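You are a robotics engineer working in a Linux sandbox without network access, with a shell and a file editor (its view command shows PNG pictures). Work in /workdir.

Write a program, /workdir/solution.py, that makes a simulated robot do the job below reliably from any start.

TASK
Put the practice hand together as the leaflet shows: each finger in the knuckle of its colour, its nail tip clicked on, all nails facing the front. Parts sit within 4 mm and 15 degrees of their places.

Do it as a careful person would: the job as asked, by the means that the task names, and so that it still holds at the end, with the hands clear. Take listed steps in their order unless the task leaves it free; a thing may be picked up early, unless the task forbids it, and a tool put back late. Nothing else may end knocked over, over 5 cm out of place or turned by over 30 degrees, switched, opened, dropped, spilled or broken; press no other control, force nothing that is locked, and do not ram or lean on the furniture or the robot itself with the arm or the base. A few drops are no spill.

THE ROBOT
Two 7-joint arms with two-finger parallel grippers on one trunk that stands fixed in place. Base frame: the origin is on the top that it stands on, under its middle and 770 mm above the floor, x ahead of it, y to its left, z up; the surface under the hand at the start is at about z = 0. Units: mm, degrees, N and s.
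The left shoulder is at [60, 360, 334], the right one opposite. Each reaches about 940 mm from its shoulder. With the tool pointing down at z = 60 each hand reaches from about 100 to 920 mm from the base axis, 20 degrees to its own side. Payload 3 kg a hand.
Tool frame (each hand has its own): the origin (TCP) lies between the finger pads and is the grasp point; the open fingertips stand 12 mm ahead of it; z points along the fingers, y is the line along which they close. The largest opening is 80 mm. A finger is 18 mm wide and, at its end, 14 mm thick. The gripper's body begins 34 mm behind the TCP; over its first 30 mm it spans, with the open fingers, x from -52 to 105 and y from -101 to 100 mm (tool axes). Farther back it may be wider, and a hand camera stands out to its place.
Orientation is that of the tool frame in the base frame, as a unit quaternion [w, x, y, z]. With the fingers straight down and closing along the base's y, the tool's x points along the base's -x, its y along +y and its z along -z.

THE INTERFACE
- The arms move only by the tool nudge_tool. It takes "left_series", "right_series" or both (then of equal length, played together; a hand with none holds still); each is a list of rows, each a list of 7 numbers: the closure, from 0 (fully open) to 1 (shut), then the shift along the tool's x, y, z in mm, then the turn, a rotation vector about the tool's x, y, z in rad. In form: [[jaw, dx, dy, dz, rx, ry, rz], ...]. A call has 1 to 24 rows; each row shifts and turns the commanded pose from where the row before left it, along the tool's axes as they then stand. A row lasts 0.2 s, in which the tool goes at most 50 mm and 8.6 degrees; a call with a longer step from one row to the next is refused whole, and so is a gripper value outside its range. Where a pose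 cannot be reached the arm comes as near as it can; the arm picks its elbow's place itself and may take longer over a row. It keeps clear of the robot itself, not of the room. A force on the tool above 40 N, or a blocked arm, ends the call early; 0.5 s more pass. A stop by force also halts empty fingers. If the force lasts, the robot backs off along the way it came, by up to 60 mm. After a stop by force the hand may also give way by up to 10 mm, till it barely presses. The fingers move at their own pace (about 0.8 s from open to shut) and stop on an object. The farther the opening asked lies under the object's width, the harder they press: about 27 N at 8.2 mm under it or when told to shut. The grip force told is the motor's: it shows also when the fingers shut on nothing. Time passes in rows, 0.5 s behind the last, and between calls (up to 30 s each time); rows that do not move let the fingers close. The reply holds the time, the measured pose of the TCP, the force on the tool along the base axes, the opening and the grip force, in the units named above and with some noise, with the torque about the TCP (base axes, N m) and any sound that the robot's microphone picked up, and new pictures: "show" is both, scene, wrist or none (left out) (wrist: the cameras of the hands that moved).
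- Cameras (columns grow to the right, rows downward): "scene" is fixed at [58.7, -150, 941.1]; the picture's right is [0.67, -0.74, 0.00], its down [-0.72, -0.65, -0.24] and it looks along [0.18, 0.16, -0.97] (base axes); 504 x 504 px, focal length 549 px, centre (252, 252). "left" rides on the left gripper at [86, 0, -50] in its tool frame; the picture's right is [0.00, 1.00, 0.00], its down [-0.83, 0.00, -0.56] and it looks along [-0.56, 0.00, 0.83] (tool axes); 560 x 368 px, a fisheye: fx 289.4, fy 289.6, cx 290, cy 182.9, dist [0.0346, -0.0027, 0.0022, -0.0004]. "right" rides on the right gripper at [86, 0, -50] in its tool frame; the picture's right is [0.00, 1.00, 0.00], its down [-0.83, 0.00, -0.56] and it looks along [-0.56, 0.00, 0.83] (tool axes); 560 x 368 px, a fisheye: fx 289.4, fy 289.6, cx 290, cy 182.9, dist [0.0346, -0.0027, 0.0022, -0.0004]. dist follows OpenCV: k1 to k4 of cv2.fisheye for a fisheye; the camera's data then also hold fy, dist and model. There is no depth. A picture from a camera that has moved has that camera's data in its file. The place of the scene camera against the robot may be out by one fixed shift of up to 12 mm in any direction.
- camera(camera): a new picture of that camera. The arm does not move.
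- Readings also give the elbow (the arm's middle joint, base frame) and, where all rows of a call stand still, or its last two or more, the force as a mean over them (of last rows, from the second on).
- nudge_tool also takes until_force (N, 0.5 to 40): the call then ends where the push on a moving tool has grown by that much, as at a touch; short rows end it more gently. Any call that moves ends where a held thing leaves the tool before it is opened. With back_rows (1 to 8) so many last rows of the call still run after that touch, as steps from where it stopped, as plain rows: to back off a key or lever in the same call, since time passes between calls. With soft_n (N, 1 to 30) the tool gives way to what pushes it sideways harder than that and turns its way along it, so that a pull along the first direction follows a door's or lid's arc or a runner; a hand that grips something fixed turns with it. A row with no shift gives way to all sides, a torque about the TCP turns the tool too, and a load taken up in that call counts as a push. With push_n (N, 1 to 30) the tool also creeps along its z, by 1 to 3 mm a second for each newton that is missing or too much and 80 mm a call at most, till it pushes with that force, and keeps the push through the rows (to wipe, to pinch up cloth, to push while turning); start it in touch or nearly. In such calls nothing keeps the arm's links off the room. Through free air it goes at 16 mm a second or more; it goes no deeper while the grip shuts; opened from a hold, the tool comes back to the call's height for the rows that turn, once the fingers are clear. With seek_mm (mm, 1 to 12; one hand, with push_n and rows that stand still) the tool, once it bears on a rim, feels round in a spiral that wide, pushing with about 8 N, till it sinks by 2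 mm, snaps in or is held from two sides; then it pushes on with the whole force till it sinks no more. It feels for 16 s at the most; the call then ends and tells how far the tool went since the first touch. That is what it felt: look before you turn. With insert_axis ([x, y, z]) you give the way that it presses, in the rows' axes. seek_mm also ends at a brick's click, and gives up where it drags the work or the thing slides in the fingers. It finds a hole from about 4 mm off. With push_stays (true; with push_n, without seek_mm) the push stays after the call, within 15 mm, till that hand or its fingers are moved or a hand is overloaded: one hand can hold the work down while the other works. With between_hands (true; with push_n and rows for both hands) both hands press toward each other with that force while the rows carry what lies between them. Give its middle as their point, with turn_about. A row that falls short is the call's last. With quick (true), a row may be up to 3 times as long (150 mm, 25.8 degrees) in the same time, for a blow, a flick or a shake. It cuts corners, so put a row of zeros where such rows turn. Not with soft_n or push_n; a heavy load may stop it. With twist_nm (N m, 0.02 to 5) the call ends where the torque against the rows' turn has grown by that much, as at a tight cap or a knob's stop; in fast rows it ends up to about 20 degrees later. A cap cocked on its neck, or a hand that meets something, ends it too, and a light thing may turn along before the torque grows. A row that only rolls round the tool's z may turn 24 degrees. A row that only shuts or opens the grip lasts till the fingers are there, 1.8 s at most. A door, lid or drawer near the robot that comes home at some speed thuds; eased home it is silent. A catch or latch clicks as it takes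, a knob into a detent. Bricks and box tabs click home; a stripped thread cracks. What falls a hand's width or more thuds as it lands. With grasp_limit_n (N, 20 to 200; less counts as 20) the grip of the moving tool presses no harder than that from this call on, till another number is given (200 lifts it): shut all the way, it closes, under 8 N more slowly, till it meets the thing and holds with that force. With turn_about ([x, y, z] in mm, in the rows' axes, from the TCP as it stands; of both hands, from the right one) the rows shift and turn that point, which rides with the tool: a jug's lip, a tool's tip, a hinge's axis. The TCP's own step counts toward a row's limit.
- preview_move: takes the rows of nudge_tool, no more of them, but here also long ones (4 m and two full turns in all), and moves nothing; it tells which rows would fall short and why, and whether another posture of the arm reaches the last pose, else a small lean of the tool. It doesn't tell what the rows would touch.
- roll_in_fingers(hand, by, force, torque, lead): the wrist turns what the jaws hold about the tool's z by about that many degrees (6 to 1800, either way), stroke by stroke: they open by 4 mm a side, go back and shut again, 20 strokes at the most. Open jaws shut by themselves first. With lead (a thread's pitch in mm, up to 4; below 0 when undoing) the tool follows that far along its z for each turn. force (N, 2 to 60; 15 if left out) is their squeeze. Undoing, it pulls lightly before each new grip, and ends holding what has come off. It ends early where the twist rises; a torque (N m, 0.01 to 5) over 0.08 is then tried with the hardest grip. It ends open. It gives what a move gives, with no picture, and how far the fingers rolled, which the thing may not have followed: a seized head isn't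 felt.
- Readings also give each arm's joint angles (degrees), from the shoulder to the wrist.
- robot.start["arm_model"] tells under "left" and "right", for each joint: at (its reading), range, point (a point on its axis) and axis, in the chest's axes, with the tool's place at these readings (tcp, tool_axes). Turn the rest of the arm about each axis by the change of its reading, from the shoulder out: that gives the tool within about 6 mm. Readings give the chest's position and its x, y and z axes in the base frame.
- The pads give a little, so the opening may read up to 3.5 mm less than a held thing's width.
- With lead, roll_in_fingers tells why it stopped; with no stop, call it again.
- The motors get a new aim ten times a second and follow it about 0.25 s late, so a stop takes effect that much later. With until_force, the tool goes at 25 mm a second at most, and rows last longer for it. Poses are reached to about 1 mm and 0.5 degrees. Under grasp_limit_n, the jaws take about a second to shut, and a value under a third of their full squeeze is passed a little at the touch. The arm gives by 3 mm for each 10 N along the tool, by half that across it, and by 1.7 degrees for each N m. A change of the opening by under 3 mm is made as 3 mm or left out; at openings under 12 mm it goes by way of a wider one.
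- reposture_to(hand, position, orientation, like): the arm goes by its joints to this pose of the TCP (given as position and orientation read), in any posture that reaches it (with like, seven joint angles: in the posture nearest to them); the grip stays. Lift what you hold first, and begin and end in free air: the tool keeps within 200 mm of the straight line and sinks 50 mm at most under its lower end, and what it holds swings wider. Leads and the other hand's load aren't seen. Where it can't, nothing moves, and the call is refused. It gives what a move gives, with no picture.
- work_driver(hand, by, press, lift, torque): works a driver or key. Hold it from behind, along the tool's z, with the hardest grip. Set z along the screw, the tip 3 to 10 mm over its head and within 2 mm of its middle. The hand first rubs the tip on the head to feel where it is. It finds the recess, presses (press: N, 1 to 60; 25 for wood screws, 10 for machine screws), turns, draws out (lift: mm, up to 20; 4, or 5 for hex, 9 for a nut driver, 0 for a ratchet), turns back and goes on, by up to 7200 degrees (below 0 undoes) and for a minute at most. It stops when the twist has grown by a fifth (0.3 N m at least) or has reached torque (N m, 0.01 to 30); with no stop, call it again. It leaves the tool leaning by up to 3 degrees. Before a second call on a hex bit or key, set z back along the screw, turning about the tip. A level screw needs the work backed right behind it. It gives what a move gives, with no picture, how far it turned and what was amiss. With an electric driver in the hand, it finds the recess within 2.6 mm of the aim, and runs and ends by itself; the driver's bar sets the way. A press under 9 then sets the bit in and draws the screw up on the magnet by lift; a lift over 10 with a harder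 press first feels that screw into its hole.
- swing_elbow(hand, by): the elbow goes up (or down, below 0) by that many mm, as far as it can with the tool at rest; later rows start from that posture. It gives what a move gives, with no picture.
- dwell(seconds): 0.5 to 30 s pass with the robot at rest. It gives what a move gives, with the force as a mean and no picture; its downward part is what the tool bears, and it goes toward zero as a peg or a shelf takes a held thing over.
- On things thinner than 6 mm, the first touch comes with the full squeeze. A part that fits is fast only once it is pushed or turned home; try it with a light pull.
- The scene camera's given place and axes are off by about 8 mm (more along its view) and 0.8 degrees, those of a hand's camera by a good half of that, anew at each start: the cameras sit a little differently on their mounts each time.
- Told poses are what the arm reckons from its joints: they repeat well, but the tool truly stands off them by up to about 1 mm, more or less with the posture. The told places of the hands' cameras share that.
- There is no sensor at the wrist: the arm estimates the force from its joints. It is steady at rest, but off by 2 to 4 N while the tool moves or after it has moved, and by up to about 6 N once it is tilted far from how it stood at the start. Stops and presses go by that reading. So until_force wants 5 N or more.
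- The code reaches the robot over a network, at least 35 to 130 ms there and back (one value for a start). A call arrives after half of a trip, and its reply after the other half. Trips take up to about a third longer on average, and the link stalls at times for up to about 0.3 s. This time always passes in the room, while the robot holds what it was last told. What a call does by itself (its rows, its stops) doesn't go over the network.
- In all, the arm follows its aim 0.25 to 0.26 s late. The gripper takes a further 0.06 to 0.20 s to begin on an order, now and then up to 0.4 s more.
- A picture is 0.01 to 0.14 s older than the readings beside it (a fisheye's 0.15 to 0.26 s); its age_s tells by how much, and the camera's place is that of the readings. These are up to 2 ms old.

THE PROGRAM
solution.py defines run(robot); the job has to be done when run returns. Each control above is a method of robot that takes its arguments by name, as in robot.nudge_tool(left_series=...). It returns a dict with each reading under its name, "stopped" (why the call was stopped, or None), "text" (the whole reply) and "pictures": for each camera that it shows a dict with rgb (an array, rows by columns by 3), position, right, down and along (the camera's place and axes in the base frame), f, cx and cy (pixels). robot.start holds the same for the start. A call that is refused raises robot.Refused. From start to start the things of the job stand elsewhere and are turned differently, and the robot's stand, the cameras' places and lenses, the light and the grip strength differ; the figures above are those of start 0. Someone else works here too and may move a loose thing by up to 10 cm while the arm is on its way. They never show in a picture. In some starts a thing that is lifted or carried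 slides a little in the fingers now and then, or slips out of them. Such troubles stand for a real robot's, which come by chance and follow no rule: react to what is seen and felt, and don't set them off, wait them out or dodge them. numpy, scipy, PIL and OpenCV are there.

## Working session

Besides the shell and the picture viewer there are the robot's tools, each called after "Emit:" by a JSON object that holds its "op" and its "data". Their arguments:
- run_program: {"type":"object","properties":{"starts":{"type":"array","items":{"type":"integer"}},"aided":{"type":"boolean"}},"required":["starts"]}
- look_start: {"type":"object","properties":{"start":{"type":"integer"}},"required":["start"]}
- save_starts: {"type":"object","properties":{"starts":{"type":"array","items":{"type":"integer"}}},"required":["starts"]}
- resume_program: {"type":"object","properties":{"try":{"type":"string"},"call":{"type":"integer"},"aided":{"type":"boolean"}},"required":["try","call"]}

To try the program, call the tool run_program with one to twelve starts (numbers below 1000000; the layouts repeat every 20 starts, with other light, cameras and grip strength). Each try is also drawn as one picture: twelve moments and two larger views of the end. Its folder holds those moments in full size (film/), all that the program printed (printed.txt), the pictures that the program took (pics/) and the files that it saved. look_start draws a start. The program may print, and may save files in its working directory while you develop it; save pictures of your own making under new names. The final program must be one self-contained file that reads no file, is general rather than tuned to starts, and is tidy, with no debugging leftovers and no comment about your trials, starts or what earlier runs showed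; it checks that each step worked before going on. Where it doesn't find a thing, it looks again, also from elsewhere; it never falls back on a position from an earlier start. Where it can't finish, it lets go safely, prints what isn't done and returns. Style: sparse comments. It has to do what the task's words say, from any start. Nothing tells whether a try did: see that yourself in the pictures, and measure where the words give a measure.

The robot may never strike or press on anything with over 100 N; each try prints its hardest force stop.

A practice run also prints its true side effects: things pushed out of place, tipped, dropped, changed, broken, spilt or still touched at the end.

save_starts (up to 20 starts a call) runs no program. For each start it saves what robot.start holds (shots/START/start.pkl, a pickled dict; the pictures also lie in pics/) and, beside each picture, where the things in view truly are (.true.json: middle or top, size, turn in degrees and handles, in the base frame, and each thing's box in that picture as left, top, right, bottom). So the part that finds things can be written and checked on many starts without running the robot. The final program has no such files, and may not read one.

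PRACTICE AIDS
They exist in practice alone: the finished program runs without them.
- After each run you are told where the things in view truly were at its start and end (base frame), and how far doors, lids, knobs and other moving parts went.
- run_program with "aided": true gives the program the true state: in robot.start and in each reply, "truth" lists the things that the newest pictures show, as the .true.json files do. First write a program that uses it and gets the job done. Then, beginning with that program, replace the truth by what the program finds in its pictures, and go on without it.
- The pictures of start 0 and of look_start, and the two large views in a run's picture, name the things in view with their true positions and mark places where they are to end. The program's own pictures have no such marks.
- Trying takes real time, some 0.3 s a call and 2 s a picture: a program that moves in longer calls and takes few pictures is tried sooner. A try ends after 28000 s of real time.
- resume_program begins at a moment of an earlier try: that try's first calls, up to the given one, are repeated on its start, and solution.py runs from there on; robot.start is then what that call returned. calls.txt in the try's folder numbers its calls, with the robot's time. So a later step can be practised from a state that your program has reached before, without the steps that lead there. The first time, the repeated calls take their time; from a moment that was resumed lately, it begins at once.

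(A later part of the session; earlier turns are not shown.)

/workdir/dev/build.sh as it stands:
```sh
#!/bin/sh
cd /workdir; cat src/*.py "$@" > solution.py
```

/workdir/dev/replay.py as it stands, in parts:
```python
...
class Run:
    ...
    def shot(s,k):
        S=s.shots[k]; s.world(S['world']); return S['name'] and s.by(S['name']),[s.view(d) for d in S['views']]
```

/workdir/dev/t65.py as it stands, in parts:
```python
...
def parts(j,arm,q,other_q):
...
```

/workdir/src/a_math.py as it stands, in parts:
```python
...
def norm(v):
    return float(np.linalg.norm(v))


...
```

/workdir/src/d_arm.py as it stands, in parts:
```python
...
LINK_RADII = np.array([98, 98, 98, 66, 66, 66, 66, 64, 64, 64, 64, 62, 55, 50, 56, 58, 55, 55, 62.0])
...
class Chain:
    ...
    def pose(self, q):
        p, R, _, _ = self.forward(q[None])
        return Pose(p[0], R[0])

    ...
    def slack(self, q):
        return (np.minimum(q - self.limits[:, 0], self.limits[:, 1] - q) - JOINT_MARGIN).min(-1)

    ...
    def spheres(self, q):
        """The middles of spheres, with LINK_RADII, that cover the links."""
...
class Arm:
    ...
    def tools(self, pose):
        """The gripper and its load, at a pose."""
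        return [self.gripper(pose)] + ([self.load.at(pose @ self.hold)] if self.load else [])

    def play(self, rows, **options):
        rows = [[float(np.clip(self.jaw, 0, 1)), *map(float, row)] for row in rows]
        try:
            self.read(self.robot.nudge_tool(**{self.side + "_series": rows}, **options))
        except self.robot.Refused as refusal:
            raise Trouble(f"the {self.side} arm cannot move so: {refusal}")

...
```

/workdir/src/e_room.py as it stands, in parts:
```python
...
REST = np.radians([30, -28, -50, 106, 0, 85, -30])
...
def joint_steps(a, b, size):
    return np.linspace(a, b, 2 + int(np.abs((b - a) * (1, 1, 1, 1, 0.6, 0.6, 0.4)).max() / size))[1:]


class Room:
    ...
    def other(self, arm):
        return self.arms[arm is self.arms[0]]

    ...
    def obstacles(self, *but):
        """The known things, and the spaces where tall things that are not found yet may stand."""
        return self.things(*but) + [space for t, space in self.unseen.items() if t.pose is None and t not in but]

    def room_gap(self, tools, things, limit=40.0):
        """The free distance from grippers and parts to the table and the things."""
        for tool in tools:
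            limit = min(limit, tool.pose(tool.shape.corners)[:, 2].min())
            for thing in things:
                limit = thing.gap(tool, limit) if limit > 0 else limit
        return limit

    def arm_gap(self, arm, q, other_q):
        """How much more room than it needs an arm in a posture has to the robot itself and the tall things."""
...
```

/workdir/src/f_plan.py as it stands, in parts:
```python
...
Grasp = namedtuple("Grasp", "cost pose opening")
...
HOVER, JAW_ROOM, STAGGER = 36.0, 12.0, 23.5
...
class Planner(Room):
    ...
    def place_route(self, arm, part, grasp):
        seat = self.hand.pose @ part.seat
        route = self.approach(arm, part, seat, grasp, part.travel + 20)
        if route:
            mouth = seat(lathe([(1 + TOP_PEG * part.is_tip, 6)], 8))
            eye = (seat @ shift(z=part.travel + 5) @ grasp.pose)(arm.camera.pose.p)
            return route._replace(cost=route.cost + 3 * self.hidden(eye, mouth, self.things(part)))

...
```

Emit:
{"op": "resume_program", "data": {"try": "034_start54", "call": 429}}

```text
start 54: the program ran to its end; ended at 648 s after 2 calls; force stops 0; side effects: none; picture: runs/035_start54/film.png
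truly, at the start (base frame, mm): practice hand middle [271.0, -7.0, 66.0], turned -37.0 degrees; practice thumb middle [354.0, 296.0, 29.0], turned -73.0 degrees; practice index finger middle [362.0, 186.0, 40.0], turned -105.0 degrees; practice middle finger middle [291.0, 264.0, 45.0], turned -77.0 degrees; practice ring finger middle [358.0, 241.0, 42.0], turned -60.0 degrees; practice little finger middle [295.0, 208.0, 34.0], turned -95.0 degrees; red nail tip middle [221.0, -181.0, 21.0], turned -49.0 degrees; yellow nail tip middle [305.0, -216.0, 31.0], turned -85.0 degrees; green nail tip middle [238.0, -238.0, 31.0], turned -73.0 degrees; blue nail tip middle [310.0, -161.0, 31.0], turned -103.0 degrees; purple nail tip middle [283.0, -263.0, 20.0], turned -49.0 degrees; practice hand leaflet middle [639.0, -92.0, 133.0], turned -79.0 degrees; nail tip board middle [276.0, -213.0, 9.0], turned -95.0 degrees; finger block middle [328.0, 239.0, 10.0], turned -85.0 degrees
truly, at the end (base frame, mm): practice hand middle [271.0, -5.0, 66.0], turned -36.0 degrees; practice thumb middle [215.0, 36.0, 98.0], turned -34.0 degrees; practice index finger middle [240.0, 17.0, 147.0], turned -36.0 degrees; practice middle finger middle [262.0, 2.0, 156.0], turned -36.0 degrees; practice ring finger middle [284.0, -15.0, 150.0], turned -36.0 degrees; practice little finger middle [305.0, -30.0, 133.0], turned -31.0 degrees; red nail tip middle [221.0, -181.0, 21.0], turned -49.0 degrees; yellow nail tip middle [236.0, 20.0, 192.0], turned -33.0 degrees; green nail tip middle [262.0, 1.0, 206.0], turned -34.0 degrees; blue nail tip middle [287.0, -17.0, 197.0], turned -36.0 degrees; purple nail tip middle [312.0, -35.0, 170.0], turned -37.0 degrees; nail tip board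 middle [276.0, -213.0, 9.0], turned -95.0 degrees; practice hand leaflet middle [639.0, -92.0, 133.0], turned -79.0 degrees; finger block middle [328.0, 238.0, 10.0], turned -85.0 degrees
```

```bash
cd /workdir && grep -v "^left_\|^chest" runs/035_start54/log.txt | cut -c1-500
```

```text
clock: 645.3
right_position: [237.9, -163.4, 53.6]
right_orientation: [0.033, 0.918, 0.388, -0.077]
right_force: [0.3, -0.1, -1.4]
right_ft_torque: [0.16, 0.03, -0.05]
right_opening: 31.2
right_finger_force: 0.1
right_joint angles: [153.5, -7.4, -115.0, 171.3, -27.8, 17.1, -159.4]
right_elbow: [161.0, -327.0, 642.8]
right joints allow a turn about the tool's z of: [280.0, 0.0]
right hand would fall short: row 2, 3, 4, 5, 6, 7, 8, 9 (row 2: the arm would meet the robot's body; short by 3.0 mm and 0.0 degrees; another posture of the arm reaches the last pose)
clock: 648.2
right_position: [237.9, -163.4, 53.6]
right_orientation: [0.033, 0.918, 0.388, -0.077]
right_force: [0.3, -0.2, -1.5]
right_ft_torque: [0.18, 0.02, -0.05]
right_opening: 31.2
right_finger_force: 0.0
right_joint angles: [153.5, -7.4, -114.9, 171.3, -27.8, 17.1, -159.5]
right_elbow: [161.0, -327.0, 642.8]
right joints allow a turn about the tool's z of: [280.0, 0.0]
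c2 t648 r460 end
```

```bash
cd /workdir && cat dev/t65.py | head -50; sed -n '/c336 t5/,/trouble#71/p' runs/033_start47/log.txt | tail -14 | cut -c1-200; grep -n "def gripper_shape" -A16 src/b_shapes.py
```

```text
from replay import *
def parts(j,arm,q,other_q):
    other=j.other(arm); mine,theirs=arm.chain.spheres(q),other.chain.spheres(other_q)
    moving,radii=mine[TRUNK_LINKS:],LINK_RADII[TRUNK_LINKS:]
    balls=np.vstack([np.c_[theirs,LINK_RADII],j.posts])
    d=np.linalg.norm(moving[:,None]-balls[:,:3],axis=2)-radii[:,None]-balls[:,3]; a,b=np.unravel_index(d.argmin(),d.shape)
    out='link %d-%d %.0f'%(a+TRUNK_LINKS,b,d.min())
    d2=d[:,len(theirs):]; a,b=np.unravel_index(d2.argmin(),d2.shape); out+=' post %d-%d %.0f'%(a+TRUNK_LINKS,b,d2.min())
    balls=np.vstack([balls,np.c_[mine,LINK_RADII][:TRUNK_LINKS+2]]); g=arm.gripper(arm.chain.pose(q),40)
    dd,ii=g.shape.tree.query(g.pose.inv(balls[:,:3])); dd=dd-balls[:,3]; b=dd.argmin()
    out+=' grip %d %s %.0f at %s'%(b,balls[b].round(),dd[b],g.shape.probes[ii[b]].round())
    own=np.linalg.norm(moving[5:,None]-mine[:TRUNK_LINKS+2],axis=2)-radii[5:,None]-LINK_RADII[:TRUNK_LINKS+2]; out+=' own %.0f'%own.min()
    return out
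if __name__=='__main__':
  for n in ('026_start21','026_start23','026_start25','026_start28'):
    r=Run(n); j=r.job
    for k,S in enumerate(r.shots):
        if S['tag']!='trouble': continue
        r.shot(k); arm=max(j.arms,key=lambda a:np.abs(a.q-REST).max()); o=j.other(arm)
        print(n,k,arm.side,np.degrees(arm.q).round(),arm.pose.p.round(),arm.pose.R[:,2],arm.pose.R[:,0],'gap %.0f'%j.arm_gap(arm,arm.q,o.q),'\n     ',parts(j,arm,arm.q,o.q))
c336 t542 r532   swung [ 0.  0. -0. -0.  0. -0.  0.]
c336 t542 r532   swing [  28.   10.  -49.  162. -154.   85.  -71.] [ -5.  -8.  -9.  23. -18.  14.  12.]
c337 t544 r533   swung [ 0. -0. -0.  0.  0. -0.  0.]
c337 t544 r533   swing [  66.   10.  -68.  162. -154.   49.  -71.] [ 38.   0. -19.  -0.  -0. -36.  -0.]
c338 t546 r534   swung [-2. -1.  2.  0.  0.  1. -1.]
c338 t546 r534   swing [ 104.   10.  -87.  162. -154.   13.  -71.] [ 40.   1. -21.  -0.  -0. -36.   1.]
c339 t548 r535   swung [ 0.  1.  0.  0. -0. -0.  1.]
c339 t548 r535   swing [ 142.   10. -106.  162. -154.  -23.  -71.] [ 38.  -1. -19.  -0.   0. -36.  -1.]
c340 t550 r536   swung [-0.  1.  0.  0.  1.  0. -1.]
c343 t552 r538 shares thumb nail tip 0.84 0.89
c346 t555 r540 fit#70 thumb nail tip 0.76 [-0.76  0.06 -0.31 -0.13  0.08 -3.55]
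c347 t557 r540   !nudge_tool stopped in row 2 (right hand): the arm was blocked (arm near the robot's body); the commanded pose is now the measured one []
c347 t557 r540 trouble#71 the right arm was stopped: stopped in row 2 (right hand): the arm was blocked (arm near the robot's body); the commanded pose is now the measured one @ assemble:1529 step:155
224:def gripper_shape(opening):
225-    half = opening / 2
226-    pieces = [Piece(OTHER, np.vstack([box((-x, x), (-y, y), (z,)) for x, y, z in
227-                                    ((14, 98, -33), (25, 103, -70), (32, 103, -112))])),
228-              Piece(OTHER, box((-53, -25), (-19, 19), (-86, -44)))]
229-    camera = [(73, -59), (90, -46), (112, -74), (93, -90), (25, -102), (25, -85)]
230-    pieces.append(Piece(OTHER, [(x, y, z) for x, z in camera for y in (-15, 15)]))
231-    for s in (-1, 1):
232-        pieces.append(Piece(OTHER, box((-9.5, 9.5), (s * half, s * (half + 14.5)), (-8.5, 11.5))))
233-        pieces.append(Piece(OTHER, np.vstack([box((-10, 10), (s * (half + 8), s * (half + 16)), (-7,)),
234-                                            box((-12, 12), (s * (half + 13), s * (half + 29)), (-34, -24))])))
235-    return Shape(pieces, 8)
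236-
```

```bash
cd /workdir/dev && cat > t90.py <<'EOF'
from t65 import *
for n,ks in (('034_start54',(97,100,103,106)),('033_start47',(71,))):
    r=Run(n); j=r.job
    for k in ks:
        r.shot(k); arm=max(j.arms,key=lambda a:np.abs(a.q-REST).max()) if k!=106 else j.arms[0]; o=j.other(arm)
        print(n,k,arm.side,np.degrees(arm.q).round(),arm.pose.p.round(),arm.pose.R[:,2],arm.pose.R[:,0],'gap %.0f'%j.arm_gap(arm,arm.q,o.q),'\n     ',parts(j,arm,arm.q,o.q))
        m=arm.chain.spheres(arm.q)
        own=np.linalg.norm(m[10:,None]-m[:8],axis=2)-LINK_RADII[10:,None]-LINK_RADII[:8]
        a,b=np.unravel_index(own.argmin(),own.shape); print('   own',a+10,b,m[a+10].round(),m[b].round(),own.min().round())
print(np.degrees(j.arms[1].chain.limits).round())
EOF
python3 t90.py; grep -h "robot's body" ../runs/*/log.txt ../runs/*/printed.txt | wc -l
```

```text
034_start54 97 right [ 154.   -7. -115.  171.  -28.   17. -159.] [ 238. -163.   54.] [-0.12 -0.12 -0.99] [ 0.69  0.71 -0.17] gap 32 
      link 18-20 172 post 18-1 172 grip 20 [ 40.   0. 120.  35.] 118 at [ -25. -103.  -70.] own 16
   own 13 4 [ 159. -202.  365.] [  86. -308.  334.] 16.0
034_start54 100 right [ 151.   -8. -114.  171.  -30.   18. -158.] [ 238. -163.   54.] [-0.12 -0.13 -0.98] [ 0.69  0.7  -0.17] gap 32 
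      link 18-20 173 post 18-1 173 grip 20 [ 40.   0. 120.  35.] 118 at [ -25. -103.  -70.] own 16
   own 13 4 [ 161. -204.  365.] [  88. -309.  334.] 16.0
034_start54 103 right [  46.  -32.    2.  155.    2.   78. -179.] [ 246. -155.  281.] [-0.25 -0.25 -0.93] [ 0.65  0.67 -0.36] gap 119 
      link 13-34 200 post 13-15 200 grip 52 [  19. -320.  334.   66.] 178 at [-53. -19. -44.] own 79
   own 10 7 [  27. -388.  707.] [ -28. -451.  534.] 64.0
034_start54 106 left [ 50. -15.  -9. 149.  66.  32. -99.] [400.  18. 287.] [ 0.   -0.69 -0.73] [-0.07  0.72 -0.69] gap 116 
      link 8-38 267 post 8-19 267 grip 52 [104. 398. 334.  66.] 277 at [  32. -103. -112.] own 87
   own 10 7 [121. 327. 710.] [ 21. 406. 563.] 66.0
033_start47 71 right [  87.   11.  -58.  166. -130.  -12. -102.] [ 201. -217.   65.] [ 0. -0. -1.] [0.14 0.99 0.  ] gap 28 
      link 18-20 186 post 18-1 186 grip 49 [  60. -360.  135.   98.] 38 at [ -29. -102.  -92.] own 19
   own 13 4 [ 240. -310.  360.] [ 118. -363.  334.] 19.0
[[-164.  164.]
 [ -99.   99.]
 [-164.  164.]
 [   6.  174.]
 [-164.  164.]
 [ -33.  179.]
 [-209.  119.]]
13
```

```bash
cd /workdir/dev && cat > t91.py <<'EOF'
from t65 import *
r=Run('034_start54'); j=r.job
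for k in (106,108,110):
    r.shot(k); arm=j.arms[0]; o=j.arms[1]; part=arm.load
    grasp=Grasp(0,arm.hold.inv,2*part.radius+JAW_ROOM)
    route=j.place_route(arm,part,grasp)
    print(k,'now',np.degrees(arm.q).round(),'other',np.degrees(o.q).round(),'\n  goal',np.degrees(route.q).round(),route.cost,[p.p.round() for p in route.poses],route.poses[0].R[:,2],route.poses[0].R[:,0])
    print('  gap',j.arm_gap(arm,route.q,o.q),parts(j,arm,route.q,o.q),j.room_gap(arm.tools(route.poses[0]),j.obstacles()), 'slack',np.degrees(arm.chain.slack(route.q)))
    for q in joint_steps(arm.q,route.q,0.25):
        P=arm.chain.pose(q); print('     ',P.p.round(),'%.0f %.0f'%(j.arm_gap(arm,q,o.q),j.room_gap(arm.tools(P),j.obstacles())))
    if k==108: break
EOF
python3 t91.py; cat > e27.py <<'EOF'
FROM = ('034_start54', 96)
def SETUP(job):
    def work():
        arm = job.arms[1]
        print(arm.pose.p, file=_LOG)
        arm.play([[0, 0, 2.9, 0, 0, 0]] * 9 + [[0] * 6], until_force=8)
        print(arm.pose.p, file=_LOG)
        arm.play([[0, 0, -10, 0, 0, 0]] + [[0] * 6])
        print(arm.pose.p, file=_LOG)
        arm.play([[0, 0, -10, 0, 0, 0]] + [[0] * 6])
        print(arm.pose.p, file=_LOG)
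        arm.play([[0, 0, 4, 0, 0, 0]] * 9 + [[0] * 6])
        print(arm.pose.p, arm.stopped, [l for l in arm.text.split('\n') if ':' not in l[:22]], file=_LOG)
        arm.play([[0, 0, -10, 0, 0, 0]] + [[0] * 6])
        print(arm.pose.p, file=_LOG)
    job.work = work
EOF
cd ..; sh dev/build.sh dev/dbg.py dev/e27.py
```

```text
106 now [ 50. -15.  -9. 149.  66.  32. -99.] other [ 28. -27. -49. 106.   1.  85. -31.] 
  goal [   3.  -45.   57.  163. -114.  -25. -194.] 1.8480228732373187 [array([185.,  57., 206.]), array([185.,  57., 156.]), array([198.,  48., 132.])] [ 0.44 -0.32 -0.84] [-0.83  0.22 -0.51]
  gap 76.2440899690416 link 18-26 110 post 18-7 110 grip 20 [ 40.   0. 120.  35.] 86 at [ 90. -15. -46.] own 36 23.309921264648438 slack -0.09978050239848703
      [407.  28. 308.] 114 40
      [409.  22. 341.] 115 40
      [395.   0. 375.] 118 40
      [359. -28. 393.] 125 40
      [306. -51. 380.] 136 40
      [251. -51. 335.] 97 40
      [208. -16. 268.] 74 35
      [185.  58. 206.] 76 23
108 now [ 32. -29. -51. 106.  -1.  85. -29.] other [ 37. -32. -53. 106.  -5.  85. -26.] 
  goal [   2.  -46.   57.  163. -113.  -26. -195.] 1.8541006564731797 [array([185.,  58., 206.]), array([185.,  58., 156.]), array([197.,  49., 132.])] [ 0.44 -0.32 -0.84] [-0.83  0.22 -0.51]
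  gap 75.96032104823695 link 18-26 110 post 18-7 110 grip 20 [ 40.   0. 120.  35.] 86 at [ 90. -15. -46.] own 33 23.297588348388672 slack -1.076920127243969
      [522. 526. 571.] 40 40
      [546. 449. 605.] 38 40
      [549. 339. 632.] 64 40
      [520. 207. 627.] 111 40
      [458.  80. 572.] 122 40
      [370.  -3. 465.] 141 40
      [273. -13. 329.] 103 40
      [185.  58. 206.] 76 23
```

Emit:
{"op": "resume_program", "data": {"try": "034_start54", "call": 429}}

```text
start 54: the program ran to its end; ended at 655 s after 5 calls; force stops 0; side effects: none; picture: runs/036_start54/film.png
truly, at the start (base frame, mm): practice hand middle [271.0, -7.0, 66.0], turned -37.0 degrees; practice thumb middle [354.0, 296.0, 29.0], turned -73.0 degrees; practice index finger middle [362.0, 186.0, 40.0], turned -105.0 degrees; practice middle finger middle [291.0, 264.0, 45.0], turned -77.0 degrees; practice ring finger middle [358.0, 241.0, 42.0], turned -60.0 degrees; practice little finger middle [295.0, 208.0, 34.0], turned -95.0 degrees; red nail tip middle [221.0, -181.0, 21.0], turned -49.0 degrees; yellow nail tip middle [305.0, -216.0, 31.0], turned -85.0 degrees; green nail tip middle [238.0, -238.0, 31.0], turned -73.0 degrees; blue nail tip middle [310.0, -161.0, 31.0], turned -103.0 degrees; purple nail tip middle [283.0, -263.0, 20.0], turned -49.0 degrees; practice hand leaflet middle [639.0, -92.0, 133.0], turned -79.0 degrees; nail tip board middle [276.0, -213.0, 9.0], turned -95.0 degrees; finger block middle [328.0, 239.0, 10.0], turned -85.0 degrees
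truly, at the end (base frame, mm): practice hand middle [271.0, -5.0, 66.0], turned -36.0 degrees; practice thumb middle [215.0, 36.0, 98.0], turned -34.0 degrees; practice index finger middle [240.0, 17.0, 147.0], turned -36.0 degrees; practice middle finger middle [262.0, 2.0, 156.0], turned -36.0 degrees; practice ring finger middle [284.0, -15.0, 150.0], turned -36.0 degrees; practice little finger middle [305.0, -30.0, 133.0], turned -31.0 degrees; red nail tip middle [221.0, -181.0, 21.0], turned -49.0 degrees; yellow nail tip middle [236.0, 20.0, 192.0], turned -33.0 degrees; green nail tip middle [262.0, 1.0, 206.0], turned -34.0 degrees; blue nail tip middle [287.0, -17.0, 197.0], turned -36.0 degrees; purple nail tip middle [312.0, -35.0, 170.0], turned -37.0 degrees; nail tip board middle [276.0, -213.0, 9.0], turned -95.0 degrees; practice hand leaflet middle [639.0, -92.0, 133.0], turned -79.0 degrees; finger block middle [328.0, 238.0, 10.0], turned -85.0 degrees
```

```bash
cd /workdir && cut -c1-300 runs/036_start54/log.txt
```

```text
[ 237.9 -163.4   53.6]
[ 237.9 -163.5   53.6]
[ 239.2 -161.7   62.8]
[ 240.7 -161.4   73.2]
[ 236.3 -164.7   37.6] None ["right joints allow a turn about the tool's z of: [340.0, -50.0]"]
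[ 237.1 -164.    47.6]
c5 t655 r5 end
```

```bash
cd /workdir && f(){ grep -v "  step\|^     \|  swing\|  swung" runs/$1/log.txt | grep -B$3 -A$4 "$2" | sed 's/ r[0-9]* / /; s/  */ /g' | cut -c1-150; echo; }; f 033_start40 trouble#96 7 0; f 033_start43 trouble#101 4 9; f 033_start44 trouble#41 6 9; f 033_start46 trouble#77 6 0; grep -B9 trouble#95 runs/033_start51/log.txt | sed 's/ r[0-9]* / /; s/  */ /g'| cut -c1-400
```

```text
c398 t606 base#93 practice hand 0.83 [ 0.06 0. -0. 0. 0. -0. ]
c398 t606 base#94 middle finger 0.79 [-0.34 0.07 -0.1 0.18 -0.26 0.43]
c398 t606 shares practice hand 0.72
c402 t612 !nudge_tool ['heard: snap']
c402 t612 down -0.44 [ 0.52 0.1 -0.44 -0.02 0.14 0.13] [1.6 0.9 8. ] True
c407 t617 seated#95 middle nail tip
c407 t617 shares middle nail tip 0.55 0.30
c407 t617 trouble#96 the middle nail tip is not seen in its place @ assemble:1529 step:1543 insert:1684

c439 t716 !nudge_tool ['heard: snap']
c439 t716 down 1.79 [-1.66 -0.36 1.78 -0.01 -0.12 -0.2 ] [-1.1 -0.2 14.5] True
c444 t721 seated#100 ring nail tip
c444 t721 shares ring nail tip 0.86 0.53
c445 t722 trouble#101 no part that is due can be found and reached @ assemble:1529 step:1557
c475 t772 bases ['nail tip board', 'finger block', 'practice hand']
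c475 t772 either way [np.float32(21872.367), np.float32(-11896.617)]
c475 t772 bases met 0.71
c510 t829 shares practice hand 0.81
c510 t829 shares finger block 0.94
c510 t829 shares nail tip board 0.94
c510 t829 calibrated 0.83 [array([-4.64, 1.4 , 9.23, -0.31, -0.27, -0.34]), array([ 2.72, 4.02, -1.91, 0.12, -0.35, 0.05])]
c510 t829 shares middle finger 0.71 0.73
c510 t829 shares ring finger 0.75 0.58

c408 t661 base#39 practice hand 0.54 [ 0.52 0.4 -0. 0. -0. 0.24]
c408 t661 socket 0.81 [-0.75 -0.17 -0. ]
c408 t661 shares practice hand 0.80
c412 t667 down 1.08 [-0.11 0.45 1.08 -0.1 0.09 -0.35] [-0.1 -1. -0.4] True
c417 t671 seated#40 thumb finger
c417 t671 shares thumb finger 0.67 0.99
c418 t673 trouble#41 no part that is due can be found and reached @ assemble:1529 step:1557
c448 t718 bases ['nail tip board', 'practice hand', 'finger block']
c448 t718 either way [np.float32(23256.852), np.float32(-11626.648)]
c448 t718 bases met 0.75
c485 t774 shares practice hand 0.77
c485 t774 shares finger block 0.89
c485 t774 shares nail tip board 0.91
c485 t774 calibrated 0.84 [array([ 1.12, -1.24, -2.07, -0.44, 0.65, 0.4 ]), array([-2.68, -0.18, 1.17, 0.16, 0.44, -0.1 ])]
c485 t774 shares middle finger 0.81 0.51
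c485 t774 shares index finger 0.80 0.87

c342 t546 fit#72 thumb nail tip 0.77 [-0.31 0.04 0.01 0.22 0.2 -2.29]
c346 t553 grip 0.20 [ 0.3 -0.04 0.08] [ 0. 0.4 -0.1]
c350 t557 load#73 thumb nail tip 0.82 [ 0.15 0.6 0.28 -0.08 -0.1 0. ]
c353 t561 load#74 thumb nail tip 0.77 [ 0.17 0.55 0.28 -0.03 -0.15 -0.17]
c353 t561 base#75 practice hand 0.67 [ 1.32 -0.04 -0. -0. -0. 0.07]
c353 t561 base#76 thumb finger 0.52 [-0.92 0.87 -0.02 -0.79 -1.13 -0.12]
c353 t561 trouble#77 the place of the thumb nail tip is not where it was @ assemble:1529 step:1543 insert:1665

c386 t617 !nudge_tool ['heard: snap']
c386 t617 down -1.42 [ 1.27 -0.18 -1.42 -0.03 0.15 -0.26] [-1.9 -2.2 9.2] True
c391 t622 seated#93 little nail tip
c391 t622 shares little nail tip 0.69 0.50
c392 t623 fetch thumb nail tip left 3.53 False
c396 t629 shares thumb nail tip 0.92 0.77
c399 t639 fit#94 thumb nail tip 0.82 [ 0.12 0.28 -1.08 0.3 -0.76 -0.59]
c400 t640 step [ 0.3 1.13 30.8 0.1 0.05 -0.28] [0.27 1.18]
c401 t641 step [-0.04 0.2 25.59 0.09 0.05 -0.19] [-0.07 0.25]
c402 t643 trouble#95 the left arm was stopped: stopped in row 10 (left hand): the force on the tool changed by as much as was asked; the commanded pose now lies on the row's line, as far along as the tool got @ assemble:1529 step:1552 fetch:1576 grip:1585 go:916
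```

```bash
cd /workdir && grep -A12 "survey#0" runs/033_start43/log.txt | head -0; for r in 43 44; do echo "== $r"; grep -A15 " survey#" runs/033_start$r/log.txt | grep "tip \|survey" | grep -v board | cut -c1-90; grep "confirm\|parts " runs/033_start$r/log.txt | grep "tip\|parts" | sed 's/ r[0-9]* / /; s/  */ /g' | cut -c1-70 | head -24; done; python3 - <<'EOF'
import cv2,numpy as np
ims=[cv2.imread(f) for f in ('runs/033_start40/s095_seated.jpg','runs/033_start46/s075_base.jpg','runs/033_start46/s076_base.jpg','runs/033_start51/s094_fit.jpg')]
ims=[cv2.resize(i,(400,400)) for i in ims]
cv2.imwrite('v/a.png',np.hstack(ims))
EOF
```

```text
== 43
c67 t116 r109 survey#0 
     middle nail tip [ 230.5 -275.5   31.7] z1.00 yaw-73 
     ring nail tip [ 279.5 -206.    21.3] z-0.01 yaw-76 
     index nail tip [ 297.9 -253.6   32. ] z1.00 yaw-85 
     little nail tip [ 292.8 -308.3   31.9] z1.00 yaw-81 
     thumb nail tip [ 235.8 -219.3   31.9] z1.00 yaw-107
c298 t507 r468 survey#52 
     middle nail tip [ 230.5 -275.5   31.7] z1.00 yaw-73 
     ring nail tip [ 279.5 -206.    21.3] z-0.01 yaw-76 
     little nail tip [ 292.8 -308.3   31.9] z1.00 yaw-81 
     thumb nail tip [ 235.8 -219.3   31.9] z1.00 yaw-107
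c510 t829 r769 survey#102 
     middle nail tip [ 230.5 -275.4   32.1] z1.00 yaw-74 
     ring nail tip [225.2  -2.3 198. ] z0.99 yaw-126 
     index nail tip [264.   51.4 192.7] z0.99 yaw-126 
     little nail tip [207.8 -26.5 171.8] z0.97 yaw-126 
     thumb nail tip [289.1  85.8 127.1] z0.84 yaw-126
c510 t829 r769 fetch middle nail tip left 5.97 True
c67 t116 confirm middle nail tip 0.75 [ 231. -275. 32.]
c67 t116 confirm ring nail tip 0.85 [ 279. -206. 21.]
c67 t116 confirm index nail tip 0.80 [ 298. -254. 32.]
c67 t116 confirm little nail tip 0.87 [ 293. -308. 32.]
c67 t116 confirm thumb nail tip 0.79 [ 236. -219. 32.]
c67 t116 parts 10 10 0
c510 t829 confirm middle nail tip 0.72 [ 230. -275. 32.]
c510 t829 parts 1 1 0
== 44
c236 t415 r420 survey#0 
     middle nail tip [ 252.5 -283.6   21.6] z-0.03 yaw-109 
     ring nail tip [ 284.6 -197.1   31.7] z1.00 yaw-85 
     index nail tip [ 297.9 -250.6   31.6] z1.00 yaw-66 
     little nail tip [ 311.3 -304.    32. ] z1.00 yaw-62 
     thumb nail tip [ 227.9 -239.2   31.7] z1.00 yaw-90
c485 t774 r719 survey#42 
     middle nail tip [ 252.4 -283.7   21.1] z-0.02 yaw-106 
     ring nail tip [ 284.6 -197.    30.9] z1.00 yaw-84 
     index nail tip [ 297.9 -250.7   31.1] z1.00 yaw-64 
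     little nail tip [ 311.3 -304.2   31.4] z1.00 yaw-62 
     thumb nail tip [ 227.8 -239.2   31.3] z1.00 yaw-89
c71 t119 confirm middle nail tip 0.85 [ 252. -284. 22.]
c71 t119 confirm ring nail tip 0.80 [ 285. -197. 32.]
c71 t119 confirm index nail tip 0.77 [ 298. -251. 32.]
c71 t119 confirm little nail tip 0.78 [ 311. -304. 32.]
c71 t119 confirm thumb nail tip 0.75 [ 228. -239. 32.]
c71 t119 parts 10 10 1
c83 t153 confirm middle nail tip 0.85 [ 252. -284. 22.]
c83 t153 confirm ring nail tip 0.80 [ 285. -197. 32.]
c83 t153 confirm index nail tip 0.77 [ 298. -251. 32.]
c83 t153 confirm little nail tip 0.81 [ 311. -304. 32.]
c83 t153 confirm thumb nail tip 0.75 [ 228. -239. 32.]
c83 t153 parts 10 10 1
c91 t174 confirm middle nail tip 0.85 [ 252. -284. 22.]
c91 t174 confirm ring nail tip 0.80 [ 285. -197. 32.]
c91 t174 confirm index nail tip 0.77 [ 298. -251. 32.]
c91 t174 confirm little nail tip 0.81 [ 311. -304. 32.]
c91 t174 confirm thumb nail tip 0.75 [ 228. -239. 32.]
c91 t174 parts 10 10 0
c91 t174 parts 0 1 0
c132 t260 parts 0 1 0
c168 t307 parts 0 1 0
c205 t366 parts 0 1 0
c236 t415 parts 0 1 0
c485 t774 confirm middle nail tip 0.80 [ 252. -284. 21.]
```

View /workdir/v/a.png

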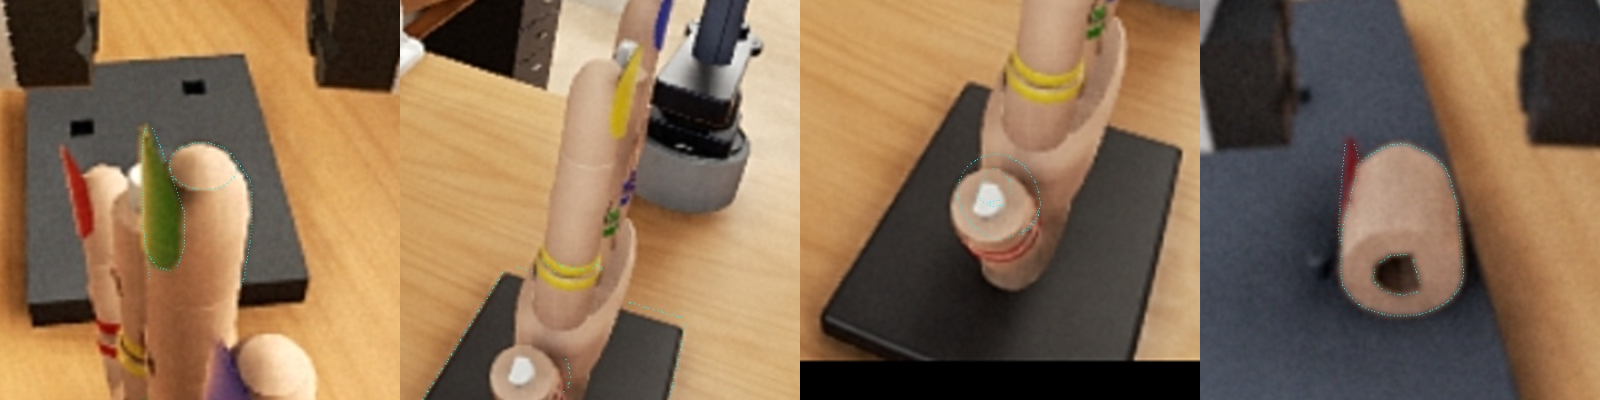

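```bash
cd /workdir && sed -n 1,223p src/b_shapes.py
```

```text
# Shapes. A part's z runs from its foot to its top and its nail faces -y.

WOOD, SKIN, WHITE, DARK, RED, YELLOW, GREEN, BLUE, PURPLE, OTHER = range(10)
Digit = namedtuple("Digit", "name colour radius length tip_radius knuckle_radius x z fan")
DIGITS = [
    Digit("middle", GREEN, 9.2, 57.0, 8.75, 10.35, -11.0, 131.0, 0),
    Digit("ring", BLUE, 8.8, 51.0, 8.35, 9.95, 14.0, 128.0, 6),
    Digit("index", YELLOW, 9.0, 47.0, 8.6, 10.2, -35.8, 127.0, -8),
    Digit("little", PURPLE, 8.2, 35.0, 7.8, 9.4, 38.0, 119.0, 14),
    Digit("thumb", RED, 10.1, 25.0, 9.5, 11.3, -63.6, 90.0, -33),
]
ROOT_PEG, TOP_PEG, TIP_BODY, HAND_BASE = 13.9, 8.1, 27.3, 14.0
SIDES = unit([v for v in itertools.product(range(-3, 4), repeat=3) if max(map(abs, v)) == 3])


def box(x, y, z):
    return np.array(list(itertools.product(x, y, z)), float)


def lathe(profile, sides=24):
    a = np.arange(sides) * 2 * np.pi / sides
    grow = 2 / (1 + np.cos(np.pi / sides))
    return np.array([(grow * r * np.cos(b), grow * r * np.sin(b), z) for z, r in profile for b in a])


def end_face(label, z, place=Pose()):
    return Piece(label, place(box((-99, 99), (-99, 99), (z - 0.01, z + 0.01))))


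def bounding_sphere(points):
    centre = (points.max(0) + points.min(0)) / 2
    return centre, np.linalg.norm(points - centre, axis=1).max()


def keyed(radius, heights):
    """A prism with a flat at the back: the shape of pegs and sockets."""
    return np.array([(radius * np.cos(a), radius * np.sin(a), z)
                     for a in np.radians(range(150, 391, 40)) for z in heights])


class Piece:
    """A convex solid of one material. Marks are solids that paint the surface within them."""

    def __init__(self, label, corners, marks=(), exact=True, faceted=False):
        self.hull = ConvexHull(corners)
        self.label, self.marks, self.exact, self.faceted = label, marks, exact, faceted
        self.corners = self.hull.points[self.hull.vertices]
        planes = self.hull.equations
        self.planes = planes[np.unique(planes.round(4), axis=0, return_index=True)[1]].astype(np.float32)
        self.centre, self.radius = bounding_sphere(self.corners)

    def gap(self, points):
        return (points.astype(np.float32) @ self.planes[:, :3].T + self.planes[:, 3]).max(1)

    def paint(self, points):
        """For each point the number of the mark on it, 0 for none."""
        found = np.zeros(len(points), int)
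        for number, mark in enumerate(self.marks, 1):
            found[mark.gap(points) < 0] = number
        return found

    def patch(self, points):
        """For each point the number of the facet or mark that it lies on."""
        return (points @ self.planes[:, :3].T + self.planes[:, 3]).argmax(1) if self.faceted else self.paint(points)

    def hit(self, origin, rays):
        """The distance along each ray to the piece, inf for a miss."""
        distance = np.full(len(rays), np.inf)
        c = self.centre - origin
        near = np.flatnonzero(c @ c - (rays @ c) ** 2 < self.radius ** 2)
        inside = -(self.planes[:, :3] @ origin + self.planes[:, 3]).astype(np.float32)
        if len(near) and (inside < 0).any():
            inverse = self.planes[:, :3] / (inside[:, None] + 1e-9) @ rays[near].astype(np.float32).T
            enter, leave = inverse[inside < 0].min(0), inverse[inside >= 0].max(0)
            ok = (enter > 0) & (enter > leave)
            distance[near[ok]] = 1 / enter[ok]
        return distance

    def sample(self, spacing):
        """Points spread evenly over the surface, with their normals and labels."""
        tri = self.hull.points[self.hull.simplices]
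        area = np.linalg.norm(np.cross(tri[:, 1] - tri[:, 0], tri[:, 2] - tri[:, 0]), axis=1) / 2
        k = np.arange(int(area.sum() / spacing ** 2)) + 0.5
        face = np.searchsorted(np.cumsum(area), k * spacing ** 2)
        u, v = np.sqrt(k * 0.7548777 % 1), k * 0.5698403 % 1
        points = np.einsum("nk,nkj->nj", np.c_[1 - u, u * v, u - u * v], tri[face])
        labels = np.array([piece.label for piece in (self, *self.marks)])
        return points, self.hull.equations[face, :3], labels[self.paint(points)]


class Shape:
    def __init__(self, pieces, spacing):
        self.pieces, self.spacing = pieces, spacing
        self.corners = np.vstack([p.corners for p in pieces])
        self.centre, self.radius = bounding_sphere(self.corners)
        points, normals, labels = map(np.concatenate, zip(*(p.sample(spacing) for p in pieces)))
        order = cKDTree(points, leafsize=1).indices  # so that every n-th point is an even sample, too
        outside = order[self.gap(points + 0.1 * normals)[order] > 0]
        self.points, self.normals, self.labels = points[outside], normals[outside], labels[outside]
        self.probes = np.vstack([self.points] + [p.corners[::1 + len(p.corners) // 40] for p in pieces])

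    def gap(self, points):
        return np.min([p.gap(points) for p in self.pieces], axis=0)

    def tree(self):
        return cKDTree(self.probes)

    def shown(self):
        """The area that each surface point shows from each of the SIDES."""
        areas = []
        for side in SIDES:
            eye = self.centre + (150 + 2 * self.radius) * side
            rays, distance = unit(self.points - eye), np.linalg.norm(self.points - eye, axis=1)
            seen = np.min([p.hit(eye, rays) for p in self.pieces], axis=0) > distance - 0.5
            areas.append(seen * np.maximum(0, -(rays * self.normals).sum(1)) * self.spacing ** 2)
        return np.array(areas, np.float32)


class Thing:
    def __init__(self, name, shape, pose=None):
        self.name, self.shape, self.pose = name, shape, pose

    def at(self, pose):
        other = copy.copy(self)
        other.pose = pose
        return other

    def portion(self, first, end):
        return Thing(self.name, Shape(self.shape.pieces[first:end], 4), self.pose)

    @property
    def centre(self):
        return self.pose(self.shape.centre)

    def gap(self, other, limit=40.0):
        """The free distance to another thing, as far as it is under the limit."""
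        if norm(self.centre - other.centre) > self.shape.radius + other.shape.radius + limit:
            return limit
        for a, b in ((self, other), (other, self)):
            points = (a.pose.inv @ b.pose)(b.shape.probes)
            low, high = a.shape.corners.min(0) - limit, a.shape.corners.max(0) + limit
            points = points[((points > low) & (points < high)).all(1)]
            if len(points):
                limit = min(limit, float(a.shape.gap(points).min()))
        return limit


class Part(Thing):
    """A finger or a nail tip."""

    def __init__(self, digit, is_tip):
        shape = tip_shape(digit) if is_tip else finger_shape(digit)
        super().__init__(digit.name + (" nail tip" if is_tip else " finger"), shape)
        self.digit, self.is_tip = digit, is_tip
        self.radius = digit.tip_radius if is_tip else digit.radius
        self.length = TIP_BODY if is_tip else digit.length
        self.deep_hold, self.top_hold = 17 if is_tip else digit.length - 6, max(24.5, self.length - 4)
        self.travel = TOP_PEG if is_tip else ROOT_PEG
        self.seat = knuckle(digit) @ shift(z=digit.length if is_tip else 0)
        self.seated = False

    @property
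    def standing(self):
        return self.pose.R[2, 2] > 0.7


def knuckle(digit):
    return shift(digit.x, 0, digit.z) @ turn(Y, digit.fan)


def finger_shape(digit):
    r, length = digit.radius, digit.length
    body = lathe([(0, r - 1), (1, r + 0.2), (0.55 * length, r + 0.4), (length - 1.1, r - 0.4), (length, r - 1.5)])
    return Shape([
        Piece(SKIN, body),
        Piece(digit.colour, lathe([(1.4, r + 0.32), (5.3, r + 0.32)])),
        Piece(WHITE, keyed(4.45, (length, length + TOP_PEG)), faceted=True),
        Piece(WHITE, keyed(5.8, (-ROOT_PEG, 0)), faceted=True),
    ], 2.5)


def tip_shape(digit):
    r, k = digit.tip_radius, digit.tip_radius / 8.5
    sections = [(9, 3.7, 0.7, -0.1), (11, 6.85, 0.9, 2), (18, 7.6, 0.9, 3.1), (26, 7.4, 0.9, 3),
                (33, 5.55, 0.8, 1.4), (36.3, 2.85, 0.5, 0.7), (38.2, 0.8, 0.1, 0.2)]
    nail = [(half * k * s, -r - ridge + (ridge + edge * k) * s * s, z)
            for z, half, ridge, edge in sections for s in np.linspace(-1, 1, 7)]
    body = lathe([(0, r + 0.15), (14, r + 0.26), (22, r - 0.47 * k), (TIP_BODY, r - 3.3 * k)])
    hole = Piece(DARK, keyed(4.7, (-1, 0.1)))
    return Shape([Piece(SKIN, body, [hole, end_face(SKIN, TIP_BODY)]), Piece(digit.colour, nail)], 2.5)


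def hand_shape():
    def palm(rings):
        return Piece(SKIN, np.vstack([lathe([(z, 1)]) * (a, b, 1) for z, a, b in rings]), exact=False)

    foot = np.vstack([box((-74.7, 74.7), (-54.7, 54.7), (1.2, 12.8)), box((-73.5, 73.5), (-53.5, 53.5), (0, HAND_BASE))])
    pieces = [Piece(DARK, foot),
              palm([(HAND_BASE, 31, 20), (36, 30, 18)]),
              palm([(36, 30, 18), (62, 44, 17), (88, 47, 15), (98, 44, 13)])]
    for digit in DIGITS:
        place, r = knuckle(digit), digit.knuckle_radius
        hole = Piece(DARK, place(keyed(5.92, (-0.1, 1))))
        pieces.append(Piece(SKIN, place(lathe([(-32, r), (-8, r)])), exact=False))
        pieces.append(Piece(SKIN, place(lathe([(-8, r), (0, r)])), [end_face(SKIN, 0, place), hole]))
        pieces.append(Piece(digit.colour, place(lathe([(-4.75, r + 0.18), (-0.85, r + 0.18)]))))
    return Shape(pieces, 4)


def plate_shape(height):
    return Shape([Piece(DARK, box((-85, 85), (-65, 65), (0, height)), [end_face(DARK, height)])], 8)


def leaflet_shape():
    side = [(0, 0), (134, 265), (193, 0)]
    dark_print = Piece(DARK, box((42, 182), (0, 60), (13, 108)))
    return Shape([Piece(OTHER, [(x, y, z) for x in (-210, 210) for y, z in side], [dark_print])], 15)


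@functools.lru_cache(None)
```

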